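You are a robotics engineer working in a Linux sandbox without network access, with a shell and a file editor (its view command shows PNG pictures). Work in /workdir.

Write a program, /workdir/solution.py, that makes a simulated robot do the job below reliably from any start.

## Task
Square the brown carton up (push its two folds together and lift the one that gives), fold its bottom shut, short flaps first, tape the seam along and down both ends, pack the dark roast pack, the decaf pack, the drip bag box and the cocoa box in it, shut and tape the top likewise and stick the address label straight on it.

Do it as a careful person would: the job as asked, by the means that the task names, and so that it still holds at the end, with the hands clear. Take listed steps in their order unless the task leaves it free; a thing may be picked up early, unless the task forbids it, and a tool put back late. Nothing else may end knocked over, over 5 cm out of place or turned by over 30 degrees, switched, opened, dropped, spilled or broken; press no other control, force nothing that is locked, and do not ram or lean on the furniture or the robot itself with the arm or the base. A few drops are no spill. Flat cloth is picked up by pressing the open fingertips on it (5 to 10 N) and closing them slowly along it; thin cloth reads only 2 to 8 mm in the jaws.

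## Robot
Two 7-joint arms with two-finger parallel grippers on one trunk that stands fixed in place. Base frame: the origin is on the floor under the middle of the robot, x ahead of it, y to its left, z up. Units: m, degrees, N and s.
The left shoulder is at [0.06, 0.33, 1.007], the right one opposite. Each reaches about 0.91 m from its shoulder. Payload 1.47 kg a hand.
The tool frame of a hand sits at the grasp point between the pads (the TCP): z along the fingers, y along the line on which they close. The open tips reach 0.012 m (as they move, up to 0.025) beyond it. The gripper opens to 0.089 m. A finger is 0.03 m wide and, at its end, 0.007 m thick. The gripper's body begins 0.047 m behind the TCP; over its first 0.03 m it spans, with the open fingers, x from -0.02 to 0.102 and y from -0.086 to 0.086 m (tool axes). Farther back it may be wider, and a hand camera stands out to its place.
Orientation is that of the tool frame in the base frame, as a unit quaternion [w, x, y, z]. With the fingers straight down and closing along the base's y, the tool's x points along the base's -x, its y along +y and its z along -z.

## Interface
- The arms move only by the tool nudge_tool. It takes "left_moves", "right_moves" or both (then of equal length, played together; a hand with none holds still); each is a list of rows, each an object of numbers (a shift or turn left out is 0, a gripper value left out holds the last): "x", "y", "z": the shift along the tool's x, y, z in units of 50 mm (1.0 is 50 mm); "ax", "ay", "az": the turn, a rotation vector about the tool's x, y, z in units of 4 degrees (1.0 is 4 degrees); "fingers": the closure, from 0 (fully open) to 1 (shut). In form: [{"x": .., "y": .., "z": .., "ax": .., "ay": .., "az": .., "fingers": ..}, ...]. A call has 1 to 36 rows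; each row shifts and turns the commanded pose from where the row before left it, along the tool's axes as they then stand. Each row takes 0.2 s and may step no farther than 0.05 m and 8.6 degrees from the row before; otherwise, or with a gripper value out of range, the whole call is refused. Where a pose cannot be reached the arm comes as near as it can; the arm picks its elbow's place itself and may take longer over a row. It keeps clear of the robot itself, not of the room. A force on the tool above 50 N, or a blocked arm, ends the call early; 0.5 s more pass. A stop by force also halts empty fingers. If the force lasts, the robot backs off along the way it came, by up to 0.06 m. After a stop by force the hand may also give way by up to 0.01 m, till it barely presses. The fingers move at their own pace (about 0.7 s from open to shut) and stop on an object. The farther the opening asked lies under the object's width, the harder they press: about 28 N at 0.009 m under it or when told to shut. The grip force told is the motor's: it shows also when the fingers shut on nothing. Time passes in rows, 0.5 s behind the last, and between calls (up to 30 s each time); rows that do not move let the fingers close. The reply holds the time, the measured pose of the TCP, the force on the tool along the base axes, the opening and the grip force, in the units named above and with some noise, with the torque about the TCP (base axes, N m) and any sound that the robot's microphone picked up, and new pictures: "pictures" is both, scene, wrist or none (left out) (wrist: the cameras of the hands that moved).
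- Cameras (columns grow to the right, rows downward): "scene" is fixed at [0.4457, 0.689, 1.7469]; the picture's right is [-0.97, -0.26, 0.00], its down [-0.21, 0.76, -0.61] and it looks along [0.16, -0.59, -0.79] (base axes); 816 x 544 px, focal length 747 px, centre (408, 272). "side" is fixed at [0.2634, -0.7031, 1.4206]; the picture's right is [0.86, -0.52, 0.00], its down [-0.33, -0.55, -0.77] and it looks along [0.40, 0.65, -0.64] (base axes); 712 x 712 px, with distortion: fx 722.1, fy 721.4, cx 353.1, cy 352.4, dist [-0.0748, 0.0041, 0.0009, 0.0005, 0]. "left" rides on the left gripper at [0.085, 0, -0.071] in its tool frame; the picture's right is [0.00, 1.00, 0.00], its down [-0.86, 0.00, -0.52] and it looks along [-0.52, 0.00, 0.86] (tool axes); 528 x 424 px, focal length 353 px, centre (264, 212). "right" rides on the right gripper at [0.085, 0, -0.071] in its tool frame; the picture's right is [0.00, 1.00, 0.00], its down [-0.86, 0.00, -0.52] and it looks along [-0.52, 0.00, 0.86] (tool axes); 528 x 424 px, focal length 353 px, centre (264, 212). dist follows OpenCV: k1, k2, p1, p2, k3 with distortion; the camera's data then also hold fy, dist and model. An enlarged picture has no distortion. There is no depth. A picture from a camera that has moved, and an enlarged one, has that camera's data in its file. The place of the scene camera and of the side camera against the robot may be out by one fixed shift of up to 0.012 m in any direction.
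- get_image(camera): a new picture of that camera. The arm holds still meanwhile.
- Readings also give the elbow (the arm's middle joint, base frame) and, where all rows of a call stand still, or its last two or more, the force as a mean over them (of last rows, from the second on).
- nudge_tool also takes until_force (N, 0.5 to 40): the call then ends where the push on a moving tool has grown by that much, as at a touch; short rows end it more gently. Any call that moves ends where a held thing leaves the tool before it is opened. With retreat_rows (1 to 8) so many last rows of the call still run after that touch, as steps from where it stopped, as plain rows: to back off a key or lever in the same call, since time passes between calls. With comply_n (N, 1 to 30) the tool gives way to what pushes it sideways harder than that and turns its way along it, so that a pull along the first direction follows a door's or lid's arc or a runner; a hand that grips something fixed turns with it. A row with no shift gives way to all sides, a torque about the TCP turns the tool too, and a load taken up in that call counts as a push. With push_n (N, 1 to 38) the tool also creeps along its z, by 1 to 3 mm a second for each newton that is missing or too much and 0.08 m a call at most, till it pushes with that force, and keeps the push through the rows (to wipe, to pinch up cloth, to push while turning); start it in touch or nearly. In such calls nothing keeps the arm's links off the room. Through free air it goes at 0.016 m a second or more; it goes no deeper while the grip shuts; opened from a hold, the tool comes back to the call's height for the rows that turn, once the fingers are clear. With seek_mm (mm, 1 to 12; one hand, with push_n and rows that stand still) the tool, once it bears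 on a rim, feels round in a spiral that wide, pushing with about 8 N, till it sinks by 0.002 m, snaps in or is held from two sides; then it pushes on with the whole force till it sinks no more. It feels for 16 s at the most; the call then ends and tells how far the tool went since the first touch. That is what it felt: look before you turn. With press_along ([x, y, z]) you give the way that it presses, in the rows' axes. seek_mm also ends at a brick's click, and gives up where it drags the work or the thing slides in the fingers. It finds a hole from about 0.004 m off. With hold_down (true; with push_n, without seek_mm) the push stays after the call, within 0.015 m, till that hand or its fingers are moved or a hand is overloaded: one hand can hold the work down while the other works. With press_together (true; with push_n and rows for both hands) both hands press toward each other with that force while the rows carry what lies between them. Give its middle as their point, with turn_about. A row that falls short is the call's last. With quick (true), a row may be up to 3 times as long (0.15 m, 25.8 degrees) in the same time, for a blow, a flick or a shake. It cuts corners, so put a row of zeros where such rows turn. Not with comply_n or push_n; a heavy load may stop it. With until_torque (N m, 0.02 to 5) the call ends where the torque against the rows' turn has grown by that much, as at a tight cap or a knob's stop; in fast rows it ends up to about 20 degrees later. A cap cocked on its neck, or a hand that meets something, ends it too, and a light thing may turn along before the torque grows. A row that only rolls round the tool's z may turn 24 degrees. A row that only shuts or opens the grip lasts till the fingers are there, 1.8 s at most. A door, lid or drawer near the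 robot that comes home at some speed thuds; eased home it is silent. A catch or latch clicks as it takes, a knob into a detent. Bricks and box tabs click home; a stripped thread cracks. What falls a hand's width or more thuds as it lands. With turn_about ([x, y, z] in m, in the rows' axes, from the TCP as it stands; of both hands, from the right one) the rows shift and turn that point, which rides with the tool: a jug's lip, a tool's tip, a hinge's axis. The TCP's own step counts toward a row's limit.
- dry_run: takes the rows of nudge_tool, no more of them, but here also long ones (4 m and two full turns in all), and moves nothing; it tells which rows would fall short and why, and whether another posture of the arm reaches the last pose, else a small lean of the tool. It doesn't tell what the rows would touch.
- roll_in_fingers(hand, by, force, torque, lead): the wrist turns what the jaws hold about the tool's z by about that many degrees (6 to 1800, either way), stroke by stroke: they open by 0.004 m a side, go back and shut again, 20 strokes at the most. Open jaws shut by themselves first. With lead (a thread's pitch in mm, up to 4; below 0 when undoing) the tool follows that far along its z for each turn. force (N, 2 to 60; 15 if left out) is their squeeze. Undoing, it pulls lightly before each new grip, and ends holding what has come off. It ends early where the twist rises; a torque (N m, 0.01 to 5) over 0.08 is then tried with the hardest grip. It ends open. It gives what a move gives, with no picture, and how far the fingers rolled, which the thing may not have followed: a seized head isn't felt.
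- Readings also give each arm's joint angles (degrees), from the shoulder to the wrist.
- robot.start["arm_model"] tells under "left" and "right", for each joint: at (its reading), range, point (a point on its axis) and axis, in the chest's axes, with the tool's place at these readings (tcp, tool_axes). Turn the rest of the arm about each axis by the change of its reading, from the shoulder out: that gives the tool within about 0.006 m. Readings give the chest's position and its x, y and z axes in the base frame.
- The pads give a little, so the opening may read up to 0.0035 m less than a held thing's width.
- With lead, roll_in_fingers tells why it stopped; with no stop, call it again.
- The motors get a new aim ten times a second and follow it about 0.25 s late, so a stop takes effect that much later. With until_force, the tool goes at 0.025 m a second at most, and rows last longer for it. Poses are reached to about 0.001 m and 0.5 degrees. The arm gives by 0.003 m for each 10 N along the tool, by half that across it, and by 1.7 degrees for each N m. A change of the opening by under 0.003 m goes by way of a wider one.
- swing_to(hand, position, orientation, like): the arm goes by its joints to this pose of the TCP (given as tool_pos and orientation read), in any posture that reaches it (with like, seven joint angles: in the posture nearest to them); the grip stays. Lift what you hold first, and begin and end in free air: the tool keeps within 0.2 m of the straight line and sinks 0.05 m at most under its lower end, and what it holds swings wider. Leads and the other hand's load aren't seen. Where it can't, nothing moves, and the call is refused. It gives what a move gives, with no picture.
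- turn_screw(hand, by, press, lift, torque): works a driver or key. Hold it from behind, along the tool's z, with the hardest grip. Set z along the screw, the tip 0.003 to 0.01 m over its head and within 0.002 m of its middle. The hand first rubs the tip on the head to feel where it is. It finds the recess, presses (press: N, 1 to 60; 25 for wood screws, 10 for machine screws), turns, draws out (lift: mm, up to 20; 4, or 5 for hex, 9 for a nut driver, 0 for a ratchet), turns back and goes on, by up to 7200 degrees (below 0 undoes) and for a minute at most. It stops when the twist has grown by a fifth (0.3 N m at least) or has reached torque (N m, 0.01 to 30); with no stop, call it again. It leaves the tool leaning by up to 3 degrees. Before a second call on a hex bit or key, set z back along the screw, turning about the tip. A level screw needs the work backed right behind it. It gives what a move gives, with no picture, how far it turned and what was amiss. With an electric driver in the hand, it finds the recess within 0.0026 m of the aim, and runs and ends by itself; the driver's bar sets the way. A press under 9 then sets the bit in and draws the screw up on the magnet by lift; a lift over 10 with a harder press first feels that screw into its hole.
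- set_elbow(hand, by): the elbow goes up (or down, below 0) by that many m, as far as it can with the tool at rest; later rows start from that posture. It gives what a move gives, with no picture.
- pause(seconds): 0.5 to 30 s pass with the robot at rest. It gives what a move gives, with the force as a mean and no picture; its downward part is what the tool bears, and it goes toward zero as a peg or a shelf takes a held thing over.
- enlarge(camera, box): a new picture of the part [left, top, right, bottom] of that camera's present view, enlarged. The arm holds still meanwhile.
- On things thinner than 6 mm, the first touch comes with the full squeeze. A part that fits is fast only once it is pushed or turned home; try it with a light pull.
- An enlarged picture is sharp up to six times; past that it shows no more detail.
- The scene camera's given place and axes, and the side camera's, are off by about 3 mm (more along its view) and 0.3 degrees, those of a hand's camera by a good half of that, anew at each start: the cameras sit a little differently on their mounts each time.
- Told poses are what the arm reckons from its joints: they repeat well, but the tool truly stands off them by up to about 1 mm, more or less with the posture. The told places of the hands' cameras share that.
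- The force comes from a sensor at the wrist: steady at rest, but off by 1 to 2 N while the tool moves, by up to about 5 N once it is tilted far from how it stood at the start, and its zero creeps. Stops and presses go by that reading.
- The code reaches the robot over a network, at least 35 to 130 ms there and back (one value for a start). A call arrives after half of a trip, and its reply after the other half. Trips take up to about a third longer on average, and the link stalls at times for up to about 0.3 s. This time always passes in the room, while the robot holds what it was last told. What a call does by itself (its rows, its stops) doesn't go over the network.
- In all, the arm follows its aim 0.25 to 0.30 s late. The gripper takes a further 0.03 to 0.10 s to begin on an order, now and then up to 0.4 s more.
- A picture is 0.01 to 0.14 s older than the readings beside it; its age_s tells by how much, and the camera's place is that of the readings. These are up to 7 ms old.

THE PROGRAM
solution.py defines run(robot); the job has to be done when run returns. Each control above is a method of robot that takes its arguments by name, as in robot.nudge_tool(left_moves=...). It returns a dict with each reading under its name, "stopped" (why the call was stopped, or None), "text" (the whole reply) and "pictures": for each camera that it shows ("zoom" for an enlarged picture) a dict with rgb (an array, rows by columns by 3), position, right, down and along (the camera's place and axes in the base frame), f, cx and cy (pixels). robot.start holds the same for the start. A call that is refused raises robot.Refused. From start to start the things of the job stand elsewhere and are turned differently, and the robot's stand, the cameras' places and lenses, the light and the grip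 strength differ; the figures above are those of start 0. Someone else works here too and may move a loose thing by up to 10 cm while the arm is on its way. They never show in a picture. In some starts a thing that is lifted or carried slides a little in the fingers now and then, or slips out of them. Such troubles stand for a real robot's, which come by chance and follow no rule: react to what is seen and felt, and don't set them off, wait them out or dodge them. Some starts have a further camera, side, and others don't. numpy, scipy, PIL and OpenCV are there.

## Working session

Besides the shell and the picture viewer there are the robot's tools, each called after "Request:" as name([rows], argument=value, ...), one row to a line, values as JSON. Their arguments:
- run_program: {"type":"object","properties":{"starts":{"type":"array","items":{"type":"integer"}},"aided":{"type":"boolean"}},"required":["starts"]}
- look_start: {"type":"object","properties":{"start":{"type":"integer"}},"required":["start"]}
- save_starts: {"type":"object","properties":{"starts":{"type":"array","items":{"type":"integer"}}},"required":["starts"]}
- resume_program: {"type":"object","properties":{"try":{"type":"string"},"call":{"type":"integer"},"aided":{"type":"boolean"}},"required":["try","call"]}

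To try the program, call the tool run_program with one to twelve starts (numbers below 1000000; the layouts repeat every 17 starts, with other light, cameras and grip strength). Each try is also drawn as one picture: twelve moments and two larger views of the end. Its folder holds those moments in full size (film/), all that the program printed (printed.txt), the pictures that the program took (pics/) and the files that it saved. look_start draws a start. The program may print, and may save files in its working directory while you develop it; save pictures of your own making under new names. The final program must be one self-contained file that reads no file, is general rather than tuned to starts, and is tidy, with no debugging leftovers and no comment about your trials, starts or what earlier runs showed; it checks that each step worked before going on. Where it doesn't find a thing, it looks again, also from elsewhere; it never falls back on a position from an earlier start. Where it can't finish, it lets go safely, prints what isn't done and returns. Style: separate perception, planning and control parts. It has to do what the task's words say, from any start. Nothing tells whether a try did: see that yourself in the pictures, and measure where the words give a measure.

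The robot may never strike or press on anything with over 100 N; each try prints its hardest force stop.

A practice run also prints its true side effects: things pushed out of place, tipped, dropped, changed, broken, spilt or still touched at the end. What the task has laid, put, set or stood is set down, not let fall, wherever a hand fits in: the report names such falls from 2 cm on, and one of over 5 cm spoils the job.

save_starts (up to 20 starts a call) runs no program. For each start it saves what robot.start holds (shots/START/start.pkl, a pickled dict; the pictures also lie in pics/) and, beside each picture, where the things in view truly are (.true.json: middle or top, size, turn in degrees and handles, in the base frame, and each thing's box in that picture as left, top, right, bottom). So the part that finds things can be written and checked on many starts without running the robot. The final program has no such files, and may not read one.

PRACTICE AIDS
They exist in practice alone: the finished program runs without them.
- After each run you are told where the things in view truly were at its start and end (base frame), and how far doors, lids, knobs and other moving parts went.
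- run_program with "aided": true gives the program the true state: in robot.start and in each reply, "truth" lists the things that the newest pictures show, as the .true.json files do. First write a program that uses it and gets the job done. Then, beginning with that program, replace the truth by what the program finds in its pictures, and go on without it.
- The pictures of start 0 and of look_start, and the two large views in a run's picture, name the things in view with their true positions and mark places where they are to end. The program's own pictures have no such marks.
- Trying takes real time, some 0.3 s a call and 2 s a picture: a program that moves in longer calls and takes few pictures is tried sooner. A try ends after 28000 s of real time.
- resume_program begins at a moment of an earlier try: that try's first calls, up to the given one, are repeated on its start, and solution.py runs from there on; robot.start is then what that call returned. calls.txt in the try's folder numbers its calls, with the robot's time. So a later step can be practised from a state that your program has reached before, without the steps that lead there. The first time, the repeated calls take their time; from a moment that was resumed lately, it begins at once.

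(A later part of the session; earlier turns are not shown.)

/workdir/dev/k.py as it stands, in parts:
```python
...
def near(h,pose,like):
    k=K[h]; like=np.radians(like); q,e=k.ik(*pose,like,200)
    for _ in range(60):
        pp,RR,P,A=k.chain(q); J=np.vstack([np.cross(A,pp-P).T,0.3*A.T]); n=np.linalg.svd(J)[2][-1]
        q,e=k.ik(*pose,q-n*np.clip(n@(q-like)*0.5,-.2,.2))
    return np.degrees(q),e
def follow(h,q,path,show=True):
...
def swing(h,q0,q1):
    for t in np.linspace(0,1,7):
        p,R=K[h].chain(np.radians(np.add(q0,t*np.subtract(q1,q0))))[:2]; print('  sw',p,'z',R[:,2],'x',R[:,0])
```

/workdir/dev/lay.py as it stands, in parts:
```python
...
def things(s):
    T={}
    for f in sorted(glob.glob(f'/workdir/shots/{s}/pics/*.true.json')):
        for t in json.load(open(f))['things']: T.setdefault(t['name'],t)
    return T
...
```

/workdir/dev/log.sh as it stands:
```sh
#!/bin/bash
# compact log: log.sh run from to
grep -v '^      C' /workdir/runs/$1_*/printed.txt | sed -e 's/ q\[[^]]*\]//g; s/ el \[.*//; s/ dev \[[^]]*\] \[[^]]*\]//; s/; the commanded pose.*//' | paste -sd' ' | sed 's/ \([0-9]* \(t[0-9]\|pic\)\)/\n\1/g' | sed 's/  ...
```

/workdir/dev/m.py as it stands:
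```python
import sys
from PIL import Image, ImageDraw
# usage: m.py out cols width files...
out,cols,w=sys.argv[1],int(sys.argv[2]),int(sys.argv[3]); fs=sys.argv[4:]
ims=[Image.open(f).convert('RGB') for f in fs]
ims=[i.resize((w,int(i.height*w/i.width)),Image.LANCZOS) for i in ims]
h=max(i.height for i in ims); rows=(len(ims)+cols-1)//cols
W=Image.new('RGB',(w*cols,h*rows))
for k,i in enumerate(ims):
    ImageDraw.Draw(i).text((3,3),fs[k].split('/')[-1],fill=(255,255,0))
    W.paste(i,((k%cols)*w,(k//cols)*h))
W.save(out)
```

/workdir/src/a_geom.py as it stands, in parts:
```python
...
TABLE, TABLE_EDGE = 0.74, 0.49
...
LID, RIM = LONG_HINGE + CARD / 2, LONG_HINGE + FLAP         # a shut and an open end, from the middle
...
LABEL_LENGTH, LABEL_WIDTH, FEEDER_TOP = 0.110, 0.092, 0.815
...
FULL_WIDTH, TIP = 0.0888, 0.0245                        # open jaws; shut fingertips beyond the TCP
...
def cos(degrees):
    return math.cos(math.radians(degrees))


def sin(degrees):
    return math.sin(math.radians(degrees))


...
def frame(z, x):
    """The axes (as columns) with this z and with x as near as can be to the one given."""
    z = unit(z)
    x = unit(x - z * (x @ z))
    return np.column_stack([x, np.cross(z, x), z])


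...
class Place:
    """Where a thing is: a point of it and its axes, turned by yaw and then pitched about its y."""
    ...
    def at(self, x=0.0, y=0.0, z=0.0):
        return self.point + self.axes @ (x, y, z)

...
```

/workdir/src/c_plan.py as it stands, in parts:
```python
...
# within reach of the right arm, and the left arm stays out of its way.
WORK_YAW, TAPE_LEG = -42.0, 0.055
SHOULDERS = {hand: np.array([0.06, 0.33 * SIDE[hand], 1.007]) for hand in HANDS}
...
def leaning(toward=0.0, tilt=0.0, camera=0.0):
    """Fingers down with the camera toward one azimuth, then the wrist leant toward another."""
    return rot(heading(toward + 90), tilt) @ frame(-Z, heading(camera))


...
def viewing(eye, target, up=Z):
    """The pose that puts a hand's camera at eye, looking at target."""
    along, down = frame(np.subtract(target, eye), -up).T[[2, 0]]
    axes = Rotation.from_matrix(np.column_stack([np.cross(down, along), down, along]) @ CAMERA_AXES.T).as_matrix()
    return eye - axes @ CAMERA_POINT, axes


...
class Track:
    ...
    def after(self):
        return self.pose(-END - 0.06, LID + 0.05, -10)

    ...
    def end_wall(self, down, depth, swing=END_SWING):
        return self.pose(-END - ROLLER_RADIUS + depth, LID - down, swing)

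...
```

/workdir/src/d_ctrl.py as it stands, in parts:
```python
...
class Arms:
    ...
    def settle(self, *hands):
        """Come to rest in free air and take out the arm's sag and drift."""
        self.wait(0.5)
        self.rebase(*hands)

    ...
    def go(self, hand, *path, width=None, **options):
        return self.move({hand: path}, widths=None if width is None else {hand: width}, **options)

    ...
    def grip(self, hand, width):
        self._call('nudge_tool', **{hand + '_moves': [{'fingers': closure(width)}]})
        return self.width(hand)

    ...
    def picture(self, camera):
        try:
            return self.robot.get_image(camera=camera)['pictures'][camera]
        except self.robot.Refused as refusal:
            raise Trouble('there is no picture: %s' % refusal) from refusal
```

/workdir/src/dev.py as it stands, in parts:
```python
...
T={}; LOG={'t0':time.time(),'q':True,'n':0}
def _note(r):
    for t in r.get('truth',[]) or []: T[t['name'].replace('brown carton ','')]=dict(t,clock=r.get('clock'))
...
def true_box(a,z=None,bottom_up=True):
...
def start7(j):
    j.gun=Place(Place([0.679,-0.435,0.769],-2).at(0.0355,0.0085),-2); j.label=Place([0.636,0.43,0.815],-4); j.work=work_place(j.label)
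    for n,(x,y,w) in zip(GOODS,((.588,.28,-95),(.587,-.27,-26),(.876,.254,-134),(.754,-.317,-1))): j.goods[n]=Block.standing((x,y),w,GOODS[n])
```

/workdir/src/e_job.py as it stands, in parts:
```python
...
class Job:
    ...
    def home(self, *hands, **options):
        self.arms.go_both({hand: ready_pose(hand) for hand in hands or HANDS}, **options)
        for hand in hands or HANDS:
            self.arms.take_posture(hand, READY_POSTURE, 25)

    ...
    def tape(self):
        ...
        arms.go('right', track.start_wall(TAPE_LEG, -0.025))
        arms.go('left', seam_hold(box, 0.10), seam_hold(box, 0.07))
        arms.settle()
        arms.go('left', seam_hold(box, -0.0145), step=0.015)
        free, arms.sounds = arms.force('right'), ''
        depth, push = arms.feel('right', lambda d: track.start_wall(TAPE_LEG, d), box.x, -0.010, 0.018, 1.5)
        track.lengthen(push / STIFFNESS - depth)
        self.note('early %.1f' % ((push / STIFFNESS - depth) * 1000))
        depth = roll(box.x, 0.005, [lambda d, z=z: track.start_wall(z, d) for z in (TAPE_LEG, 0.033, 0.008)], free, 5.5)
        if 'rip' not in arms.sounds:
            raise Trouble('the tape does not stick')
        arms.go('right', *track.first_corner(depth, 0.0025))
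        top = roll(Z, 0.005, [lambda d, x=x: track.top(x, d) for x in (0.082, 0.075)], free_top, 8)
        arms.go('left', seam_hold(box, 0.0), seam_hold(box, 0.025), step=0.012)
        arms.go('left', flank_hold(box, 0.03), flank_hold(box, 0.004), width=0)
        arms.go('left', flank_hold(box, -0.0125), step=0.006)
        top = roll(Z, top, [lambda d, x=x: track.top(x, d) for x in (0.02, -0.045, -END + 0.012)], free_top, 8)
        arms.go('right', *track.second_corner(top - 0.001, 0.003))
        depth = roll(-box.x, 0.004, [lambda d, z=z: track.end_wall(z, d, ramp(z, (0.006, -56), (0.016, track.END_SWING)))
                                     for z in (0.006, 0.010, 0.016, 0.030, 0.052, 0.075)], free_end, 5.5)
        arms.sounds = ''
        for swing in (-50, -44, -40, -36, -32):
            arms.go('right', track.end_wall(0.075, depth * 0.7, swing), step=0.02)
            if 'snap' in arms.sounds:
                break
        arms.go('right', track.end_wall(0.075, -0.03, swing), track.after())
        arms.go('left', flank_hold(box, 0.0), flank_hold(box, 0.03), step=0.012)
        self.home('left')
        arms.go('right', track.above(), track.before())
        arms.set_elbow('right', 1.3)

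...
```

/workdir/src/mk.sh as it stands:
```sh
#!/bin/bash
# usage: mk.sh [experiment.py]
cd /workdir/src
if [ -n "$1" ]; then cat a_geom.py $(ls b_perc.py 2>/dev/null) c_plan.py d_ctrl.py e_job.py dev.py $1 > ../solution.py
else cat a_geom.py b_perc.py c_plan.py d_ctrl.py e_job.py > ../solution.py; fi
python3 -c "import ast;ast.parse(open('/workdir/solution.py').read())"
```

Request:
resume_program(try="049_start7", call=258, aided=true)

```text
start 7: the program ran to its end; ended at 677 s after 85 calls; force stops 0; side effects: none; picture: runs/055_start7/film.png
truly, at the start (base frame, m): brown carton middle [0.655, 0.1, 0.742], turned -90.0 degrees; dark roast pack middle [0.588, 0.28, 0.762], turned -95.0 degrees; brown carton inside top [0.605, 0.099, 0.838], turned -90.0 degrees; decaf pack middle [0.587, -0.27, 0.762], turned -26.0 degrees; drip bag box middle [0.876, 0.254, 0.76], turned -134.0 degrees; cocoa box middle [0.754, -0.317, 0.761], turned -1.0 degrees; address label middle [0.636, 0.43, 0.815], turned -94.0 degrees; brown carton back bottom flap middle [0.551, -0.091, 0.752], turned to 0.0 degrees (shut 90.0, open 0.0); brown carton right bottom flap middle [0.555, -0.106, 0.745], turned to -0.0 degrees (shut 90.0, open 0.0); brown carton back wall middle [0.655, -0.09, 0.752], turned to 178.0 degrees (shut 90.0, open 0.0); brown carton right wall middle [0.655, -0.106, 0.745], turned to 2.0 degrees (shut 90.0, open 0.0); brown carton front bottom flap middle [0.551, 0.099, 0.742], turned to 0.0 degrees (shut 90.0, open 0.0); brown carton left bottom flap middle [0.555, 0.114, 0.749], turned to 0.0 degrees (shut 90.0, open 0.0); brown carton left wall middle [0.654, 0.115, 0.749], turned to 2.0 degrees (shut 90.0, open 0.0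); brown carton back top flap middle [0.759, -0.09, 0.752], turned to 0.0 degrees (shut 90.0, open 0.0); brown carton right top flap middle [0.755, -0.105, 0.745], turned to -0.0 degrees (shut 90.0, open 0.0)
truly, at the end (base frame, m): brown carton middle [0.678, 0.033, 0.797], turned -41.0 degrees; address label middle [0.636, 0.43, 0.815], turned -94.0 degrees; brown carton back top flap middle [0.587, -0.08, 0.853], turned to 90.0 degrees (shut 90.0, open 0.0); brown carton back wall middle [0.555, -0.116, 0.797], turned to 91.7 degrees (shut 90.0, open 0.0); brown carton right top flap middle [0.664, -0.084, 0.849], turned to 89.8 degrees (shut 90.0, open 0.0); label feeder middle [0.664, 0.429, 0.777], turned -94.0 degrees; brown carton left top flap middle [0.57, 0.002, 0.849], turned to 89.8 degrees (shut 90.0, open 0.0); brown carton left wall middle [0.532, 0.032, 0.797], turned to 88.3 degrees (shut 90.0, open 0.0); brown carton right wall middle [0.701, -0.115, 0.797], turned to 88.3 degrees (shut 90.0, open 0.0); brown carton front top flap middle [0.647, -0.003, 0.853], turned to 90.1 degrees (shut 90.0, open 0.0); red tape gun middle [0.691, -0.436, 0.769], turned -2.0 degrees
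truly, parts that move: brown carton back bottom flap turns from 90 (shut) to 0 (open) degrees: 0 at the start, 0 to 0 on the way, 0 at the end; brown carton right bottom flap turns from 90 (shut) to 0 (open) degrees: -0 at the start, -0 to -0 on the way, -0 at the end; brown carton back wall turns from 90 (shut) to 0 (open) degrees: 178 at the start, 91.7 to 178 on the way, 91.7 at the end; brown carton right wall turns from 90 (shut) to 0 (open) degrees: 2 at the start, 2 to 88.3 on the way, 88.3 at the end; brown carton front bottom flap turns from 90 (shut) to 0 (open) degrees: 0 at the start, 0 to 0 on the way, 0 at the end; brown carton left bottom flap turns from 90 (shut) to 0 (open) degrees: 0 at the start, 0 to 89.8 on the way, 89.8 at the end; brown carton left wall turns from 90 (shut) to 0 (open) degrees: 2 at the start, 2 to 88.3 on the way, 88.3 at the end; brown carton back top flap turns from 90 (shut) to 0 (open) degrees: 0 at the start, 0 to 90.3 on the way, 90 at the end
q [-0.07 -0.28 0.80] el [0.32 -0.20 1.09]
61 t630.2/234 r[395 152 885] F[-2.9 2.8 -4.3] w22 q[19 68 47 128 -6 -91 66] 
      # push 5.0 drag 0.0 depth 9.0 dev [-2.6 2.2 0.5] [0.0 -0.6 1.0] tq [-0.00 -0.25 0.79] el [0.32 -0.20 1.09]
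62 t631.0/236 r[395 152 877] F[-3.6 3.5 -3.9] w22 q[19 69 46 127 -7 -92 66] 
      # push 6.0 drag 0.4 depth 8.6 dev [-2.6 2.1 0.9] [-0.0 -0.6 1.1] tq [-0.03 -0.28 0.84] el [0.32 -0.20 1.08]
63 t631.8/239 r[395 152 870] F[-3.0 2.8 -3.9] w22 q[20 70 45 126 -7 -92 66] !! rip
      # push 5.1 drag 0.4 depth 8.9 dev [-2.4 1.7 0.9] [0.0 -0.5 0.9] tq [-0.06 -0.25 0.79] el [0.32 -0.20 1.07]
64 t633.2/243 r[429 121 928] F[0.3 -0.2 -4.2] w23 q[4 64 56 134 -7 -85 82] 
       C[678 33 797] y-42 t90 kt=90 ft=90 lb=90 lt=90 rt=90 rw=88
65 t634.2/246 r[440 112 942] F[-1.2 1.7 -3.2] w22 q[-1 64 59 136 -8 -82 87] 
66 t635.0/248 r[445 106 950] F[-4.4 4.1 -1.4] w22 q[-3 63 60 137 -9 -81 91] 
67 t635.8/250 r[452 99 958] F[-7.2 5.7 1.1] w22 q[-7 63 62 138 -10 -79 94] 
       C[679 33 797] y-41 t90 kt=90 ft=90 lb=90 lt=90 rt=90 rw=88
68 t636.6/253 r[460 93 966] F[-9.1 6.6 4.6] w23 q[-10 63 64 138 -10 -77 97] 
69 t638.2/258 r[482 74 1099] F[1.3 -0.7 -4.5] w22 q[-28 55 92 140 11 -62 108] !! snap
70 t639.8/262 l[640 50 906] F[-0.5 0.5 -0.7] w0 q[2 32 14 94 47 53 -15] 
       C[678 33 797] y-41 t90 kt=90 ft=90 lb=90 lt=90 rt=90 rw=88
71 t642.2/267 l[450 299 1079] F[-0.3 0.8 -0.7] w0 q[-5 -34 8 135 4 58 1] 
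72 t645.4/273 r[831 -241 1073] F[1.5 -0.5 -4.1] w22 q[-49 79 89 85 15 12 121] 
73 t647.9/278 r[830 -242 1073] F[1.5 -0.7 -4.2] w22 q[-10 38 7 80 106 56 91] !! row 1
74 t654.0/290 r[588 -449 975] F[0.4 0.0 -3.8] w22 q[-10 13 -3 99 1 68 -11] 
75 t655.8/294 r[638 -451 914] F[0.3 0.1 -4.1] w22 q[-10 26 -3 92 2 63 -11] 
76 t658.8/298 r[639 -452 776] F[0.3 -1.4 3.4] w22 q[-9 37 -4 98 4 45 -13] 
77 t660.0/301 r[638 -451 774] F[0.4 -0.2 0.1] w55 q[-8 37 -4 98 4 45 -12] 
78 t662.4/303 r[588 -451 924] F[0.4 -0.1 0.1] w55 q[-8 16 -6 104 2 60 -12] 
79 t664.4/305 r[450 -299 1078] F[0.2 0.0 -0.3] w55 q[-0 -33 4 135 2 58 3] 
80 t667.2/309 l[450 157 898] F[-0.6 0.8 -1.0] w0 q[89 -81 -101 168 2 -20 -96] 
81 pic left C[678 33 797] y-41 t90 kt=90 ft=90 lb=90 lt=90 rt=90 rw=88
82 t670.0/313 l[449 300 1080] F[-0.5 0.8 0.0] w0 q[-9 -34 11 135 7 59 -1] 
83 t673.2/317 r[680 -308 923] F[1.2 -0.6 1.1] w55 q[0 55 -34 77 94 112 -131] 
84 pic right C[678 33 797] y-41 t90 kt=90 ft=90 lb=90 lt=90 rt=90 rw=88
85 t676.5/321 r[450 -300 1081] F[0.6 0.1 0.3] w55 q[3 -33 2 135 -1 58 6]
```

```bash
cd /workdir; dev/log.sh 055 26 80
```

```text
26 t589 r[845 -254 859] F[1.2 -0.5 -4.5] w22 
27 t589 r[842 -252 859] F[1.3 -0.3 -4.8] w22 
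28 t590 r[840 -251 859] F[2.5 -1.4 -4.3] w22 !! rip # early 5.6 tq [-0.14 0.09 -0.27]
29 t591 r[839 -252 861] F[5.2 -3.4 -5.0] w22 # push 5.1 drag 0.5 depth 5.3 tq [-0.16 0.02 -0.59]
30 t592 r[839 -252 861] F[5.1 -3.5 -5.1] w22 # push 5.1 drag 0.6 depth 5.7 tq [-0.17 0.02 -0.58]
31 t593 r[839 -252 864] F[5.6 -4.1 -4.6] w22 # push 5.9 drag 0.1 depth 5.3 tq [-0.14 0.09 -0.59]
32 t593 r[839 -252 867] F[5.0 -3.5 -4.9] w22 # push 5.0 drag 0.4 depth 5.7 tq [-0.18 0.08 -0.53]
33 t594 r[838 -252 872] F[5.5 -3.9 -5.0] w22 # push 5.7 drag 0.5 depth 5.5 tq [-0.17 0.06 -0.59]
34 t595 r[839 -252 876] F[5.7 -3.9 -4.7] w22 # push 5.8 drag 0.2 depth 5.3 tq [-0.15 0.03 -0.57]
35 t596 r[839 -252 882] F[5.1 -3.7 -4.6] w22 !! rip # push 5.3 drag 0.1 depth 5.5 tq [-0.15 0.11 -0.54]
36 t597 r[838 -252 886] F[5.9 -4.5 -4.9] w22 # push 6.4 drag 0.4 depth 4.7 tq [-0.18 0.09 -0.63]
37 t597 r[839 -252 894] F[5.4 -3.6 -4.5] w22 # push 5.4 drag 0.0 depth 4.8 tq [-0.14 0.08 -0.52]
38 t598 r[839 -251 901] F[5.0 -3.5 -4.5] w22 !! rip # push 5.0 drag 0.0 depth 5.2 tq [-0.14 0.12 -0.53]
39 t599 r[840 -251 908] F[5.1 -3.4 -4.6] w22 # push 5.1 drag 0.1 depth 5.6 tq [-0.15 0.11 -0.51]
40 t602 r[742 -161 1048] F[0.8 -0.4 -4.6] w22 
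41 t604 r[696 -120 1056] F[1.7 -0.8 2.8] w22 !! rip # push 7.4 drag 0.6 depth 5.5 tq [-0.17 -0.00 0.19]
42 t604 r[692 -115 1056] F[1.8 -0.9 2.8] w22 # push 7.4 drag 0.7 depth 6.0 tq [-0.17 -0.07 0.19]
43 t606 l[570 -1 880] F[-0.2 0.5 -0.1] w66 !! stopped in row 4 (left hand): the held thing left the tool
44 t608 l[572 -2 904] F[-0.5 0.5 -0.4] w66 
45 t610 l[641 50 880] F[-0.8 0.5 -0.1] w0 
46 t611 l[641 50 875] F[-8.2 3.8 15.6] w0 
47 t613 r[650 -79 1056] F[1.7 -1.0 3.8] w22 !! rip # push 8.4 drag 0.7 depth 5.7 tq [-0.18 0.04 0.22]
48 t615 r[602 -36 1057] F[1.8 -1.1 5.5] w22 !! rip, rip # push 10.1 drag 0.8 depth 3.9 tq [-0.20 -0.03 0.27]
49 t617 r[560 2 1057] F[1.8 -0.9 3.5] w22 !! rip # push 8.1 drag 0.7 depth 3.8 tq [-0.20 0.07 0.20]
50 t620 r[427 123 999] F[-0.4 0.3 -4.5] w22 
51 t621 r[416 132 983] F[-0.9 1.1 -4.3] w22 # push 2.4 drag 0.0 depth 6.7 tq [-0.12 -0.16 0.68]
52 t622 r[408 141 962] F[-1.8 2.1 -4.0] w22 !! rip # push 3.8 drag 0.3 depth 8.2 tq [-0.09 -0.20 0.74]
53 t623 r[395 152 929] F[-3.2 3.0 -3.9] w22 !! rip C[678 34 797] y-42 t90 kt=90 ft=90 lb=90 lt=90 rt=90 rw=88 # push 5.4 drag 0.4 depth 8.3 tq [-0.03 -0.21 0.77]
54 t624 r[395 152 922] F[-3.3 2.9 -3.8] w22 # push 5.4 drag 0.5 depth 8.3 tq [-0.07 -0.24 0.80]
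55 t625 r[395 152 915] F[-3.5 2.9 -3.6] w22 # push 5.6 drag 0.7 depth 8.3 tq [-0.07 -0.15 0.77]
56 t626 r[394 152 910] F[-3.2 3.3 -3.7] w22 !! rip # push 5.6 drag 0.6 depth 8.2 tq [-0.03 -0.29 0.77]
57 t627 r[394 152 905] F[-2.9 3.3 -3.6] w22 # push 5.4 drag 0.7 depth 8.3 tq [-0.05 -0.31 0.77]
58 t627 r[395 152 900] F[-3.5 3.0 -3.7] w22 # push 5.6 drag 0.6 depth 8.2 tq [-0.07 -0.25 0.80]
59 t628 r[395 152 896] F[-2.8 3.1 -3.9] w22 # push 5.2 drag 0.4 depth 8.5 tq [-0.01 -0.29 0.73]
60 t629 r[395 152 890] F[-3.1 3.0 -3.8] w22 !! snap, rip # push 5.3 drag 0.5 depth 8.6 tq [-0.07 -0.28 0.80]
61 t630 r[395 152 885] F[-2.9 2.8 -4.3] w22 # push 5.0 drag 0.0 depth 9.0 tq [-0.00 -0.25 0.79]
62 t631 r[395 152 877] F[-3.6 3.5 -3.9] w22 # push 6.0 drag 0.4 depth 8.6 tq [-0.03 -0.28 0.84]
63 t631 r[395 152 870] F[-3.0 2.8 -3.9] w22 !! rip # push 5.1 drag 0.4 depth 8.9 tq [-0.06 -0.25 0.79]
64 t633 r[429 121 928] F[0.3 -0.2 -4.2] w23 C[678 33 797] y-42 t90 kt=90 ft=90 lb=90 lt=90 rt=90 rw=88
65 t634 r[440 112 942] F[-1.2 1.7 -3.2] w22 
66 t635 r[445 106 950] F[-4.4 4.1 -1.4] w22 
67 t635 r[452 99 958] F[-7.2 5.7 1.1] w22 C[679 33 797] y-41 t90 kt=90 ft=90 lb=90 lt=90 rt=90 rw=88
68 t636 r[460 93 966] F[-9.1 6.6 4.6] w23 
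69 t638 r[482 74 1099] F[1.3 -0.7 -4.5] w22 !! snap
70 t639 l[640 50 906] F[-0.5 0.5 -0.7] w0 C[678 33 797] y-41 t90 kt=90 ft=90 lb=90 lt=90 rt=90 rw=88
71 t642 l[450 299 1079] F[-0.3 0.8 -0.7] w0 
72 t645 r[831 -241 1073] F[1.5 -0.5 -4.1] w22 
73 t647 r[830 -242 1073] F[1.5 -0.7 -4.2] w22 !! row 1
74 t654 r[588 -449 975] F[0.4 0.0 -3.8] w22 
75 t655 r[638 -451 914] F[0.3 0.1 -4.1] w22 
76 t658 r[639 -452 776] F[0.3 -1.4 3.4] w22 
77 t660 r[638 -451 774] F[0.4 -0.2 0.1] w55 
78 t662 r[588 -451 924] F[0.4 -0.1 0.1] w55 
79 t664 r[450 -299 1078] F[0.2 0.0 -0.3] w55 
80 t667 l[450 157 898] F[-0.6 0.8 -1.0] w0 
```

```bash
cd /workdir/src
python3 - <<'E'
p=open('e_job.py').read()
p=p.replace("(TAPE_LEG, 0.033, 0.008)","(TAPE_LEG, 0.03, 0.008)")
p=p.replace("for z in (0.006, 0.010, 0.016, 0.030, 0.052, 0.075)]","for z in (0.006, 0.010, 0.016, 0.030, END_LEG)]")
p=p.replace('''        for swing in (-50, -44, -40, -36, -32):
            arms.go('right', track.end_wall(0.075, depth * 0.7, swing), step=0.02)
            if 'snap' in arms.sounds:
                break
        arms.go('right', track.end_wall(0.075, -0.03, swing), track.after())
''','''        arms.go('right', *[track.end_wall(END_LEG, depth * 0.7, swing) for swing in (-50, -44, -38)], step=0.02)
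        arms.go('right', track.end_wall(END_LEG, -0.03, -38), track.after())
''')
p=p.replace("TAPE_LEG","START_LEG")
open('e_job.py','w').write(p)
p=open('c_plan.py').read()
p=p.replace("WORK_YAW, TAPE_LEG = -42.0, 0.055","WORK_YAW = -42.0\nSTART_LEG, END_LEG = 0.050, 0.045       # how far down the end walls the roller goes")
open('c_plan.py','w').write(p)
E
cat > x9.py <<'E'
def run(robot):
    _note(robot.start); j=Job(robot); a=j.arms; start7(j); L=j.label
    box=j.box=true_box(a,TABLE+LID)
    a.go('left',viewing(L.at(-0.13,0,0.22),L.at(-0.02,0,0),X)); a.picture('left'); print(T['address label'],T['label feeder'])
    a.go('left',viewing(L.at(-0.16,-0.16,0.10),L.at(-0.03,0,-0.02))); a.picture('left')
    a.go('left',viewing(np.array([0.70,0.1,1.05]),np.array([0.94,-0.03,0.82]))); a.picture('left')
    j.home('left')
E
./mk.sh x9.py; tail -2 ../runs/055_start7/calls.txt
```

```text
342 673.3 s get_image
343 676.5 s nudge_tool
```

Request:
resume_program(try="055_start7", call=337, aided=true)

```text
start 7: the program crashed; ended at 668 s after 4 calls; force stops 0; side effects: none; picture: runs/056_start7/film.png
truly, at the start (base frame, m): brown carton middle [0.655, 0.1, 0.742], turned -90.0 degrees; dark roast pack middle [0.588, 0.28, 0.762], turned -95.0 degrees; brown carton inside top [0.605, 0.099, 0.838], turned -90.0 degrees; decaf pack middle [0.587, -0.27, 0.762], turned -26.0 degrees; drip bag box middle [0.876, 0.254, 0.76], turned -134.0 degrees; cocoa box middle [0.754, -0.317, 0.761], turned -1.0 degrees; address label middle [0.636, 0.43, 0.815], turned -94.0 degrees; brown carton back bottom flap middle [0.551, -0.091, 0.752], turned to 0.0 degrees (shut 90.0, open 0.0); brown carton right bottom flap middle [0.555, -0.106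, 0.745], turned to -0.0 degrees (shut 90.0, open 0.0); brown carton back wall middle [0.655, -0.09, 0.752], turned to 178.0 degrees (shut 90.0, open 0.0); brown carton right wall middle [0.655, -0.106, 0.745], turned to 2.0 degrees (shut 90.0, open 0.0); brown carton front bottom flap middle [0.551, 0.099, 0.742], turned to 0.0 degrees (shut 90.0, open 0.0); brown carton left bottom flap middle [0.555, 0.114, 0.749], turned to 0.0 degrees (shut 90.0, open 0.0); brown carton left wall middle [0.654, 0.115, 0.749], turned to 2.0 degrees (shut 90.0, open 0.0); brown carton back top flap middle [0.759, -0.09, 0.752], turned to 0.0 degrees (shut 90.0, open 0.0); brown carton right top flap middle [0.755, -0.105, 0.745], turned to -0.0 degrees (shut 90.0, open 0.0)
truly, at the end (base frame, m): brown carton middle [0.684, 0.031, 0.797], turned -38.0 degrees; address label middle [0.636, 0.43, 0.815], turned -94.0 degrees; label feeder middle [0.664, 0.429, 0.777], turned -94.0 degrees; brown carton back top flap middle [0.598, -0.087, 0.853], turned to 90.1 degrees (shut 90.0, open 0.0); brown carton back wall middle [0.568, -0.124, 0.797], turned to 91.7 degrees (shut 90.0, open 0.0); brown carton left wall middle [0.538, 0.022, 0.797], turned to 88.3 degrees (shut 90.0, open 0.0); brown carton right top flap middle [0.675, -0.087, 0.849], turned to 89.8 degrees (shut 90.0, open 0.0); brown carton left top flap middle [0.577, -0.006, 0.849], turned to 89.8 degrees (shut 90.0, open 0.0); brown carton front top flap middle [0.654, -0.007, 0.853], turned to 90.1 degrees (shut 90.0, open 0.0); brown carton right wall middle [0.713, -0.116, 0.797], turned to 88.3 degrees (shut 90.0, open 0.0); red tape gun middle [0.693, -0.434, 0.769], turned -2.0 degrees
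truly, parts that move: brown carton back bottom flap turns from 90 (shut) to 0 (open) degrees: 0 at the start, 0 to 0 on the way, 0 at the end; brown carton right bottom flap turns from 90 (shut) to 0 (open) degrees: -0 at the start, -0 to -0 on the way, -0 at the end; brown carton back wall turns from 90 (shut) to 0 (open) degrees: 178 at the start, 91.7 to 178 on the way, 91.7 at the end; brown carton right wall turns from 90 (shut) to 0 (open) degrees: 2 at the start, 2 to 88.3 on the way, 88.3 at the end; brown carton front bottom flap turns from 90 (shut) to 0 (open) degrees: 0 at the start, 0 to 0 on the way, 0 at the end; brown carton left bottom flap turns from 90 (shut) to 0 (open) degrees: 0 at the start, 0 to 89.8 on the way, 89.8 at the end; brown carton left wall turns from 90 (shut) to 0 (open) degrees: 2 at the start, 2 to 88.3 on the way, 88.3 at the end; brown carton back top flap turns from 90 (shut) to 0 (open) degrees: 0 at the start, 0 to 90.3 on the way, 90.1 at the end
1 pic scene C[684 31 797] y-38 t90 kt=90 ft=90 lt=90 rt=90 rw=88
      true box [ 0.626  -0.0465  0.797 ] -38.0 [('back wall', [0.568, -0.124, 0.797], 91.7), ('left wall', [0.538, 0.022, 0.797], 88.3), ('right wall', [0.713, -0.116, 0.797], 88.3)]
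2 t666.4/287 l[521 435 926] F[-0.8 1.0 -0.2] w0 q[68 -27 -86 163 -1 -34 -30] 
       C[684 31 797] y-38 t90 kt=90 ft=90 lt=90 rt=90 rw=88
3 pic left C[684 31 797] y-38 t90 kt=90 ft=90 lt=90 rt=90 rw=88
{'name': 'address label', 'centre': [0.636, 0.43, 0.815], 'size': [0.092, 0.11, 0.0], 'yaw': -94.0, 'tilt': 0, 'foot_top_z': [0.814, 0.816], 'clock': None} {'name': 'label feeder', 'centre': [0.664, 0.429, 0.777], 'size': [0.12, 0.118, 0.075], 'yaw': -94.0, 'tilt': 0, 'foot_top_z': [0.74, 0.815], 'clock': None}
4 t668.4/290 l[517 374 869] F[-0.4 1.2 -0.2] w0 q[175 -43 -159 149 42 -95 -6] !! row 6 (row 6: joint 1, 6 at its end (1 is at the shoulder); short by 0.017 m and 7.0 degrees)
Traceback (most recent call last):
  File "solution.py", line 899, in run
    a.go('left',viewing(L.at(-0.16,-0.16,0.10),L.at(-0.03,0,-0.02))); a.picture('left')
    ~~~~^^^^^^^^^^^^^^^^^^^^^^^^^^^^^^^^^^^^^^^^^^^^^^^^^^^^^^^^^^^^
  File "solution.py", line 575, in go
    return self.move({hand: path}, widths=None if width is None else {hand: width}, **options)
           ~~~~~~~~~^^^^^^^^^^^^^^^^^^^^^^^^^^^^^^^^^^^^^^^^^^^^^^^^^^^^^^^^^^^^^^^^^^^^^^^^^^
  File "solution.py", line 556, in move
    raise Trouble('a pose is out of reach')
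<run_path>.Trouble: a pose is out of reach
```

```bash
cd /workdir; python3 dev/m.py v/a.png 2 640 runs/056_start7/pics/*left.png
```

```text
(no output)
```

View /workdir/v/a.png

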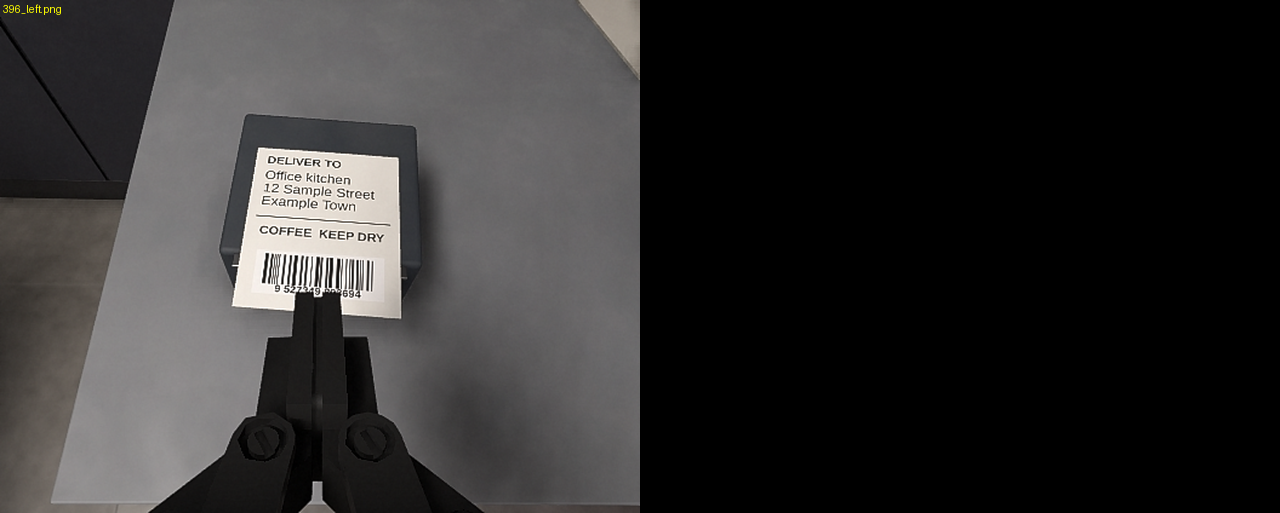

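```bash
cd /workdir; ls runs/00[2-9]*/pics | grep -i "zoom" | head; ls v | head -50; python3 - <<'E'
exec(open('/workdir/dev/lay.py').read().split("if __name__")[0]) if False else None
E
sed -n 1,25p dev/lay.py
```

```text
003_zoom.json
003_zoom.png
001_zoom.json
001_zoom.png
005_zoom.json
005_zoom.png
009_zoom.json
009_zoom.png
010_zoom.json
010_zoom.png
a.png
g0.png
g1.png
g2.png
g3.png
g4.png
g5.png
sc0.png
sc1.png
sc2.png
import json,glob,math,numpy as np,cv2
from PIL import Image
def things(s):
    T={}
    for f in sorted(glob.glob(f'/workdir/shots/{s}/pics/*.true.json')):
        for t in json.load(open(f))['things']: T.setdefault(t['name'],t)
    return T
if __name__=='__main__':
    ims=[]
    for s in range(17):
        T=things(s); im=np.full((230,390,3),255,np.uint8)
        px=lambda P:np.c_[(0.6-P[:,1])*300,(1.1-P[:,0])*300].round().astype(np.int32)
        def box(c,yaw,a0,a1,b0,b1,col,th=1):
            u=np.array([math.cos(math.radians(yaw)),math.sin(math.radians(yaw))]); v=np.array([-u[1],u[0]])
            P=np.array([np.array(c[:2])+a*u+b*v for a,b in((a0,b0),(a1,b0),(a1,b1),(a0,b1))])
            cv2.fillPoly(im,[px(P)],col) if th<0 else cv2.polylines(im,[px(P)],True,col,th)
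        c=T['brown carton']; box(c['centre'],c['yaw'],-.11,.30,-.15,.15,(200,170,120),-1); box(c['centre'],c['yaw'],-.11,.30,-.055,.055,(0,0,0))
        for n,col in(('dark roast pack',(200,0,0)),('decaf pack',(0,150,0)),('drip bag box',(0,0,220)),('cocoa box',(230,200,0)),('label feeder',(60,60,60)),('address label',(190,190,190)),('red tape gun',(255,120,120))):
            if n in T: t=T[n]; a,b=t['size'][0]/2,t['size'][1]/2; box(t['centre'],t['yaw'],-a,a,-b,b,col,-1)
        for x in(.5,.6,.7,.8,.9): cv2.line(im,(0,int((1.1-x)*300)),(8,int((1.1-x)*300)),(0,0,0))
        cv2.line(im,(0,183),(390,183),(0,0,0)); cv2.line(im,(180,183),(180,200),(0,0,0)); cv2.rectangle(im,(0,0),(389,229),(0,0,0))
        cv2.putText(im,str(s),(5,20),0,.6,(0,0,0),2); ims.append(im[:215])
    ims+=[ims[0]*0]*3
    Image.fromarray(np.vstack([np.hstack(ims[i:i+4]) for i in range(0,20,4)])).save('/workdir/v/a.png')
```

```bash
cd /workdir; ls runs/00[2-9]*/pics/*zoom.png; python3 dev/m.py v/a.png 2 600 $(ls runs/002*/pics/*zoom.png runs/003*/pics/*zoom.png 2>/dev/null| head -2); python3 - <<'E'
exec(open('/workdir/dev/lay.py').read().split("if __name__")[0])
for s in range(17):
    T=things(s); print(s,[ (n[:5],T[n]['centre'][:2],T[n]['yaw']) for n in ('address label','label feeder') if n in T])
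E
```

```text
runs/002_start0/pics/003_zoom.png
runs/003_start0/pics/001_zoom.png
runs/003_start0/pics/005_zoom.png
runs/003_start0/pics/009_zoom.png
runs/003_start0/pics/010_zoom.png
runs/005_start7/pics/003_zoom.png
runs/005_start7/pics/015_zoom.png
runs/007_start7/pics/006_zoom.png
runs/007_start7/pics/007_zoom.png
runs/007_start7/pics/010_zoom.png
runs/007_start7/pics/011_zoom.png
runs/007_start7/pics/015_zoom.png
runs/007_start7/pics/016_zoom.png
0 [('addre', [0.654, 0.247], -86.0)]
1 [('addre', [0.678, 0.335], -90.0), ('label', [0.706, 0.335], -90.0)]
2 [('addre', [0.678, 0.285], -90.0)]
3 [('addre', [0.642, 0.326], -90.0)]
4 [('addre', [0.758, 0.414], -120.0)]
5 [('addre', [0.68, 0.266], -86.0), ('label', [0.708, 0.267], -86.0)]
6 [('addre', [0.678, 0.235], -90.0), ('label', [0.706, 0.235], -90.0)]
7 [('addre', [0.636, 0.43], -94.0)]
8 [('addre', [0.728, 0.471], -120.0)]
9 [('addre', [0.678, 0.335], -90.0)]
10 [('addre', [0.804, 0.328], -75.0)]
11 [('addre', [0.685, 0.292], -70.0), ('label', [0.711, 0.301], -70.0)]
12 [('addre', [0.772, 0.304], -86.0)]
13 [('addre', [0.678, 0.335], -90.0), ('label', [0.706, 0.335], -90.0)]
14 [('addre', [0.736, 0.27], -118.0), ('label', [0.761, 0.256], -118.0)]
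15 [('addre', [0.786, 0.304], -75.0)]
16 [('addre', [0.729, 0.314], -97.0)]
```

View /workdir/v/a.png

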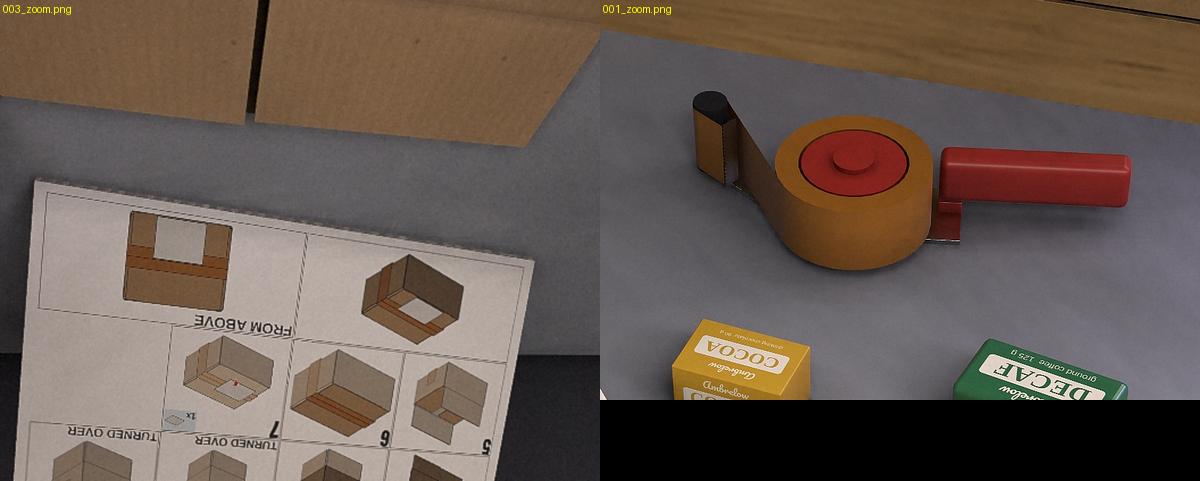

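```bash
cd /workdir/src; python3 - <<'E'
p=open('c_plan.py').read()
p+='''

# The label is pinched by the end that overhangs the feeder, and goes on the left flap

LABEL_PINCH, LABEL_ASIDE = 0.017, 0.046


def label_hold(label, tilt, ahead=0.0, height=0.0):
    """The left fingertips round the near end of a label that lies at this place."""
    axes = frame(label.x * cos(tilt) - Z * sin(tilt), label.y)
    return label.at(LABEL_PINCH - LABEL_LENGTH / 2 + ahead, 0, height) - TIP * axes[:, 2], axes


def label_spot(box):
    return Place(box.at(0, LABEL_ASIDE, LID), box.yaw)
'''
open('c_plan.py','w').write(p)
E
cat > /tmp/t.py <<'E'
exec(open('/workdir/dev/k.py').read())
for x,y,w in ((0.636,0.43,-4),(0.654,0.247,4),(0.678,0.235,0),(0.728,0.471,-30),(0.804,0.328,15),(0.685,0.292,20),(0.736,0.27,-28)):
  L=Place((x,y,0.815),w); S_=label_spot(Place((0.612,-0.04,TABLE+LID),-42))
  for tilt in (15,22):
    o=follow('left',[1,-33,3,135,0,58,4],[label_hold(L,45,-0.03,0.13),label_hold(L,tilt,-0.045),label_hold(L,tilt),label_hold(L,tilt,-0.02,0.06),label_hold(L,30,-0.02,0.16),label_hold(S_,30,0,0.12),label_hold(S_,30,0,0.01)],x==0.636 and tilt==15)
    print(x,y,w,tilt,np.round(o[1]),np.round(o[-1]))
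E
python3 /tmp/t.py
```

```text
[0.551 0.436 0.962] [ 14 -11 -22 144  66   5  14] el [0.058 0.351 1.304] 
[0.53  0.437 0.821] [ 10  18 -33 154 152  69 -76] el [0.194 0.334 1.273] 
[0.574 0.434 0.821] [ 12  22 -30 146 155  65 -73] el [0.215 0.325 1.261] 
[0.555 0.436 0.881] [ 13   6 -33 150 150  54 -74] el [0.139 0.342 1.294] 
[0.557 0.436 0.987] [ 21 -13 -31 138 125  10 -47] el [0.049 0.363 1.303] 
[0.599 0.034 0.988] [ 40   8  -9 118 120  12 -35] el [0.136 0.277 1.29 ] 
[0.599 0.034 0.878] [ 41  20 -14 120 142  24 -58] el [0.18  0.243 1.265] 
0.636 0.43 -4 15 [ 10.  18. -33. 154. 152.  69. -76.] [ 41.  20. -14. 120. 142.  24. -58.]
0.636 0.43 -4 22 [ 12.  13. -33. 151. 149.  55. -74.] [ 41.  20. -14. 120. 142.  24. -58.]
0.654 0.247 4 15 [-108.  -64.  135.  150.   27.  -69.  138.] [-128.  -39.  138.  126.  -41.  -54.  129.]
0.654 0.247 4 22 [-108.  -56.  132.  153.   18.  -62.  135.] [-128.  -39.  138.  126.  -41.  -54.  129.]
0.678 0.235 0 15 [-114.  -64.  134.  146.   20.  -72.  137.] [-127.  -39.  138.  126.  -41.  -54.  129.]
0.678 0.235 0 22 [-114.  -57.  131.  148.   11.  -65.  135.] [-127.  -39.  138.  126.  -41.  -54.  129.]
0.728 0.471 -30 15 [-25.  38. -13. 114. 107.  72. -59.] [ 23.  20.   5. 119. 145.  21. -66.]
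0.728 0.471 -30 22 [-22.  35. -14. 114. 103.  64. -54.] [ 23.  20.   5. 119. 145.  21. -66.]
0.804 0.328 15 15 [ 69.  91. -70. 125.   7. -41. 173.] [ 63.  49. -57. 124. -42. -61. 142.]
0.804 0.328 15 22 [ 66.  81. -71. 125.  -6. -40. 173.] [ 64.  49. -57. 124. -42. -62. 142.]
0.685 0.292 20 15 [-87. -83. 119. 145.  26. -33. 163.] [-124.  -41.  134.  125.  -42.  -56.  133.]
0.685 0.292 20 22 [-91. -72. 117. 146.  17. -33. 159.] [-125.  -41.  134.  125.  -42.  -56.  132.]
0.736 0.27 -28 15 [ -7.  28.  -4. 130. 135.  60. -72.] [ 21.  20.   7. 119. 146.  20. -67.]
0.736 0.27 -28 22 [ -5.  25.  -4. 128. 132.  49. -67.] [ 21.  20.   7. 119. 146.  20. -67.]
```

```bash
cd /workdir; cat > /tmp/t.py <<'E'
exec(open('/workdir/dev/k.py').read())
LS=((0.636,0.43,-4),(0.654,0.247,4),(0.678,0.235,0),(0.728,0.471,-30),(0.804,0.328,15),(0.685,0.292,20),(0.736,0.27,-28),(0.642,0.326,0),(0.60,0.24,20),(0.6,0.5,20),(0.6,0.25,-30))
import sys
for side,like in ((1,[10,0,-20,130,140,30,-60]),(-1,[0,-10,0,135,0,-30,-90]),(-1,[-20,0,20,130,-140,30,60])):
  def H(L,t,a=0,h=0):
      p,R=label_hold(L,t,a,h); return p,R@np.diag([side,side,1])
  P0=np.array([0.60,0.36,1.02]),frame(X*cos(15)-Z*sin(15),side*Y)
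  q,e=near('left',P0,like); print('side',side,q,e); 
  if '-s' in sys.argv: swing('left',[1,-33,3,135,0,58,4],q)
  for x,y,w in LS:
    L=Place((x,y,0.815),w); S_=label_spot(Place((0.612,np.clip(y-.32,-.08,-.04),TABLE+LID),-42)); tilt=17
    o=follow('left',q,[H(L,tilt,-0.045,0.12),H(L,tilt,-0.045),H(L,tilt),H(L,tilt,-0.02,0.06),H(L,tilt,-0.02,0.16),H(S_,28,0,0.12),H(S_,28,0,0.01)],False)
    print('  ',x,y,w,np.round(o[1]),np.round(o[-1]))
E
python3 /tmp/t.py
```

```text
side 1 [  7.03   -9.662 -10.667 137.112 172.425  22.657 -85.623] 0.00010399554554944195
   0.636 0.43 -4 [  2.  15. -24. 153. 150.  64. -78.] [ 30.  19.  -3. 121. 147.  25. -65.]
   0.654 0.247 4 [ -61. -107.  115.  141.  173.   27.   33.] [-75. -93.  93. 128. 154.  68.  12.]
   0.678 0.235 0 [ -63. -114.  114.  140.  173.   34.   37.] [ -74. -100.   91.  127.  157.   70.   18.]
   0.728 0.471 -30 [-13.  39. -26. 114. 111.  76. -56.] [ 32.  19.  -5. 121. 146.  25. -64.]
   0.804 0.328 15 [-101.  -95.  105.  109.  173.   17.   13.] [-81. -61. 102. 129. 145.  57. -14.]
   0.685 0.292 20 [-79. -92. 110. 124. 173.   5.  19.] [-82. -59. 103. 128. 144.  56. -16.]
   0.736 0.27 -28 [  5.  27. -16. 130. 135.  60. -68.] [ 31.  20.  -3. 119. 148.  24. -66.]
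   0.642 0.326 0 [ -63. -114.  117.  152.  173.   46.   37.] [ -76. -114.   89.  133.  164.   80.   25.]
   0.6 0.24 20 [-63. -88. 113. 130. 173.  -6.  23.] [-81. -59. 105. 123. 145.  50. -15.]
   0.6 0.5 20 [ -75. -114.  121.  154.  173.   41.   41.] [ -76. -113.   89.  133.  164.   80.   25.]
   0.6 0.25 -30 [ 10.  13. -24. 156. 132.  68. -77.] [ 34.  22.  -4. 117. 151.  23. -67.]
side -1 [ -4.268   4.896  -2.847 151.789  -8.822 -51.932 -86.128] 9.845317214673511e-05
   0.636 0.43 -4 [-19.  47.  -9. 147. -30. -88. -91.] [ 12.  32.   7. 131. -28. -45. -85.]
   0.654 0.247 4 [ 16.  46.   7. 146.  26. -86. -90.] [ 11.  33.  14. 129. -19. -42. -92.]
   0.678 0.235 0 [ 14.  46.   6. 143.  19. -83. -91.] [ 12.  34.  14. 128. -18. -42. -92.]
   0.728 0.471 -30 [-36.  63. -10.  89. -77. -74. -59.] [ 17.  32.   2. 131. -29. -46. -81.]
   0.804 0.328 15 [ 14.  53.   1. 116.  32. -64. -97.] [  4.  32.  17. 132. -24. -43. -92.]
   0.685 0.292 20 [ 22.  48.   8. 132.  48. -78. -94.] [  5.  32.  16. 132. -25. -43. -91.]
   0.736 0.27 -28 [-15.  51.  -3. 123. -47. -70. -83.] [ 15.  32.   5. 130. -27. -45. -84.]
   0.642 0.326 0 [  1.  46.   0. 151.   1. -91. -90.] [ 11.  32.   8. 131. -27. -44. -86.]
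   0.6 0.24 20 [ 31.  48.  14. 139.  61. -85. -89.] [  8.  34.  20. 129. -15. -41. -97.]
   0.6 0.5 20 [ -8.  47.  -5. 154.   7. -93. -84.] [ 12.  32.   7. 131. -28. -45. -85.]
   0.6 0.25 -30 [-16.  46.  -6. 148. -49. -86. -98.] [ 17.  33.   6. 129. -23. -43. -86.]
side -1 [  59.968  -21.294  -63.972  137.074 -173.      22.568   64.524] 3.135348957604054e-05
   0.636 0.43 -4 [  57. -103. -115.  142. -173.   23.  -31.] [ 127.  -90.  -98.  123. -142.   34.  -33.]
   0.654 0.247 4 [  65.   21.  -43.  149. -152.   53.   96.] [ -27.   42.   58.  113. -173.   15.   44.]
   0.678 0.235 0 [  66.   26.  -46.  145. -160.   51.  102.] [ -25.   41.   57.  112. -173.   15.   46.]
   0.728 0.471 -30 [  98.  -89. -112.   81. -173.  -31.  -13.] [ 137.  -56. -110.  117. -160.   17.   14.]
   0.804 0.328 15 [  55.   47.  -49.  115. -149.   31.  106.] [ -37.   45.   64.  115. -173.   14.   38.]
   0.685 0.292 20 [  61.   28.  -39.  137. -129.   47.   85.] [ -37.   45.   64.  115. -173.   14.   38.]
   0.736 0.27 -28 [  98.  -92. -108.  114. -173.    5.  -15.] [ 135.  -65. -107.  118. -151.   21.   -2.]
   0.642 0.326 0 [ 173.  -11. -170.  156. -173.   60.   85.] [ 129.  -78. -102.  121. -145.   27.  -20.]
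   0.6 0.24 20 [  65.   18.  -27.  148. -115.   59.   79.] [ -25.   41.   57.  112. -173.   15.   46.]
   0.6 0.5 20 [  58.   26.  -63.  158. -170.   58.  112.] [ 143.  -45. -116.  115. -173.   14.   38.]
   0.6 0.25 -30 [  74.  -93. -115.  140. -173.    7.  -27.] [ 135.  -75. -103.  119. -146.   28.  -15.]
```

```bash
cd /workdir/src; sed -i 's/axes = frame(label.x \* cos(tilt) - Z \* sin(tilt), label.y)/axes = frame(label.x * cos(tilt) - Z * sin(tilt), -label.y)/' c_plan.py
cat > x9.py <<'E'
def run(robot):
    _note(robot.start); j=Job(robot); a=j.arms; start7(j); L=j.label
    box=j.box=true_box(a,TABLE+LID); S=label_spot(box)
    a.go('left',(np.array([0.60,0.34,1.02]),leaning(180,70)),label_hold(L,22,-0.04,0.12),label_hold(L,22,-0.04),width=0.028)
    a.settle('left'); a.picture('left')
    a.go('left',label_hold(L,17),step=0.01); a.picture('left')
    a.grip('left',0.008); a.grip('left',0); a.picture('left')
    a.go('left',label_hold(L,15,0,0.01),label_hold(L,10,-0.01,0.04),step=0.005); a.picture('left'); print(T['address label'])
    a.go('left',label_hold(L,10,-0.02,0.16),step=0.02); a.picture('left'); print(T['address label'])
    a.go('left',label_hold(S,20,0,0.12),step=0.02); a.picture('left'); print(T['address label'],S.point)
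    a.go('right',viewing(S.at(0.05,-0.2,0.22),S.at(0,0,0.08))); a.picture('right'); j.home('right')
E
./mk.sh x9.py
```

```text
(no output)
```

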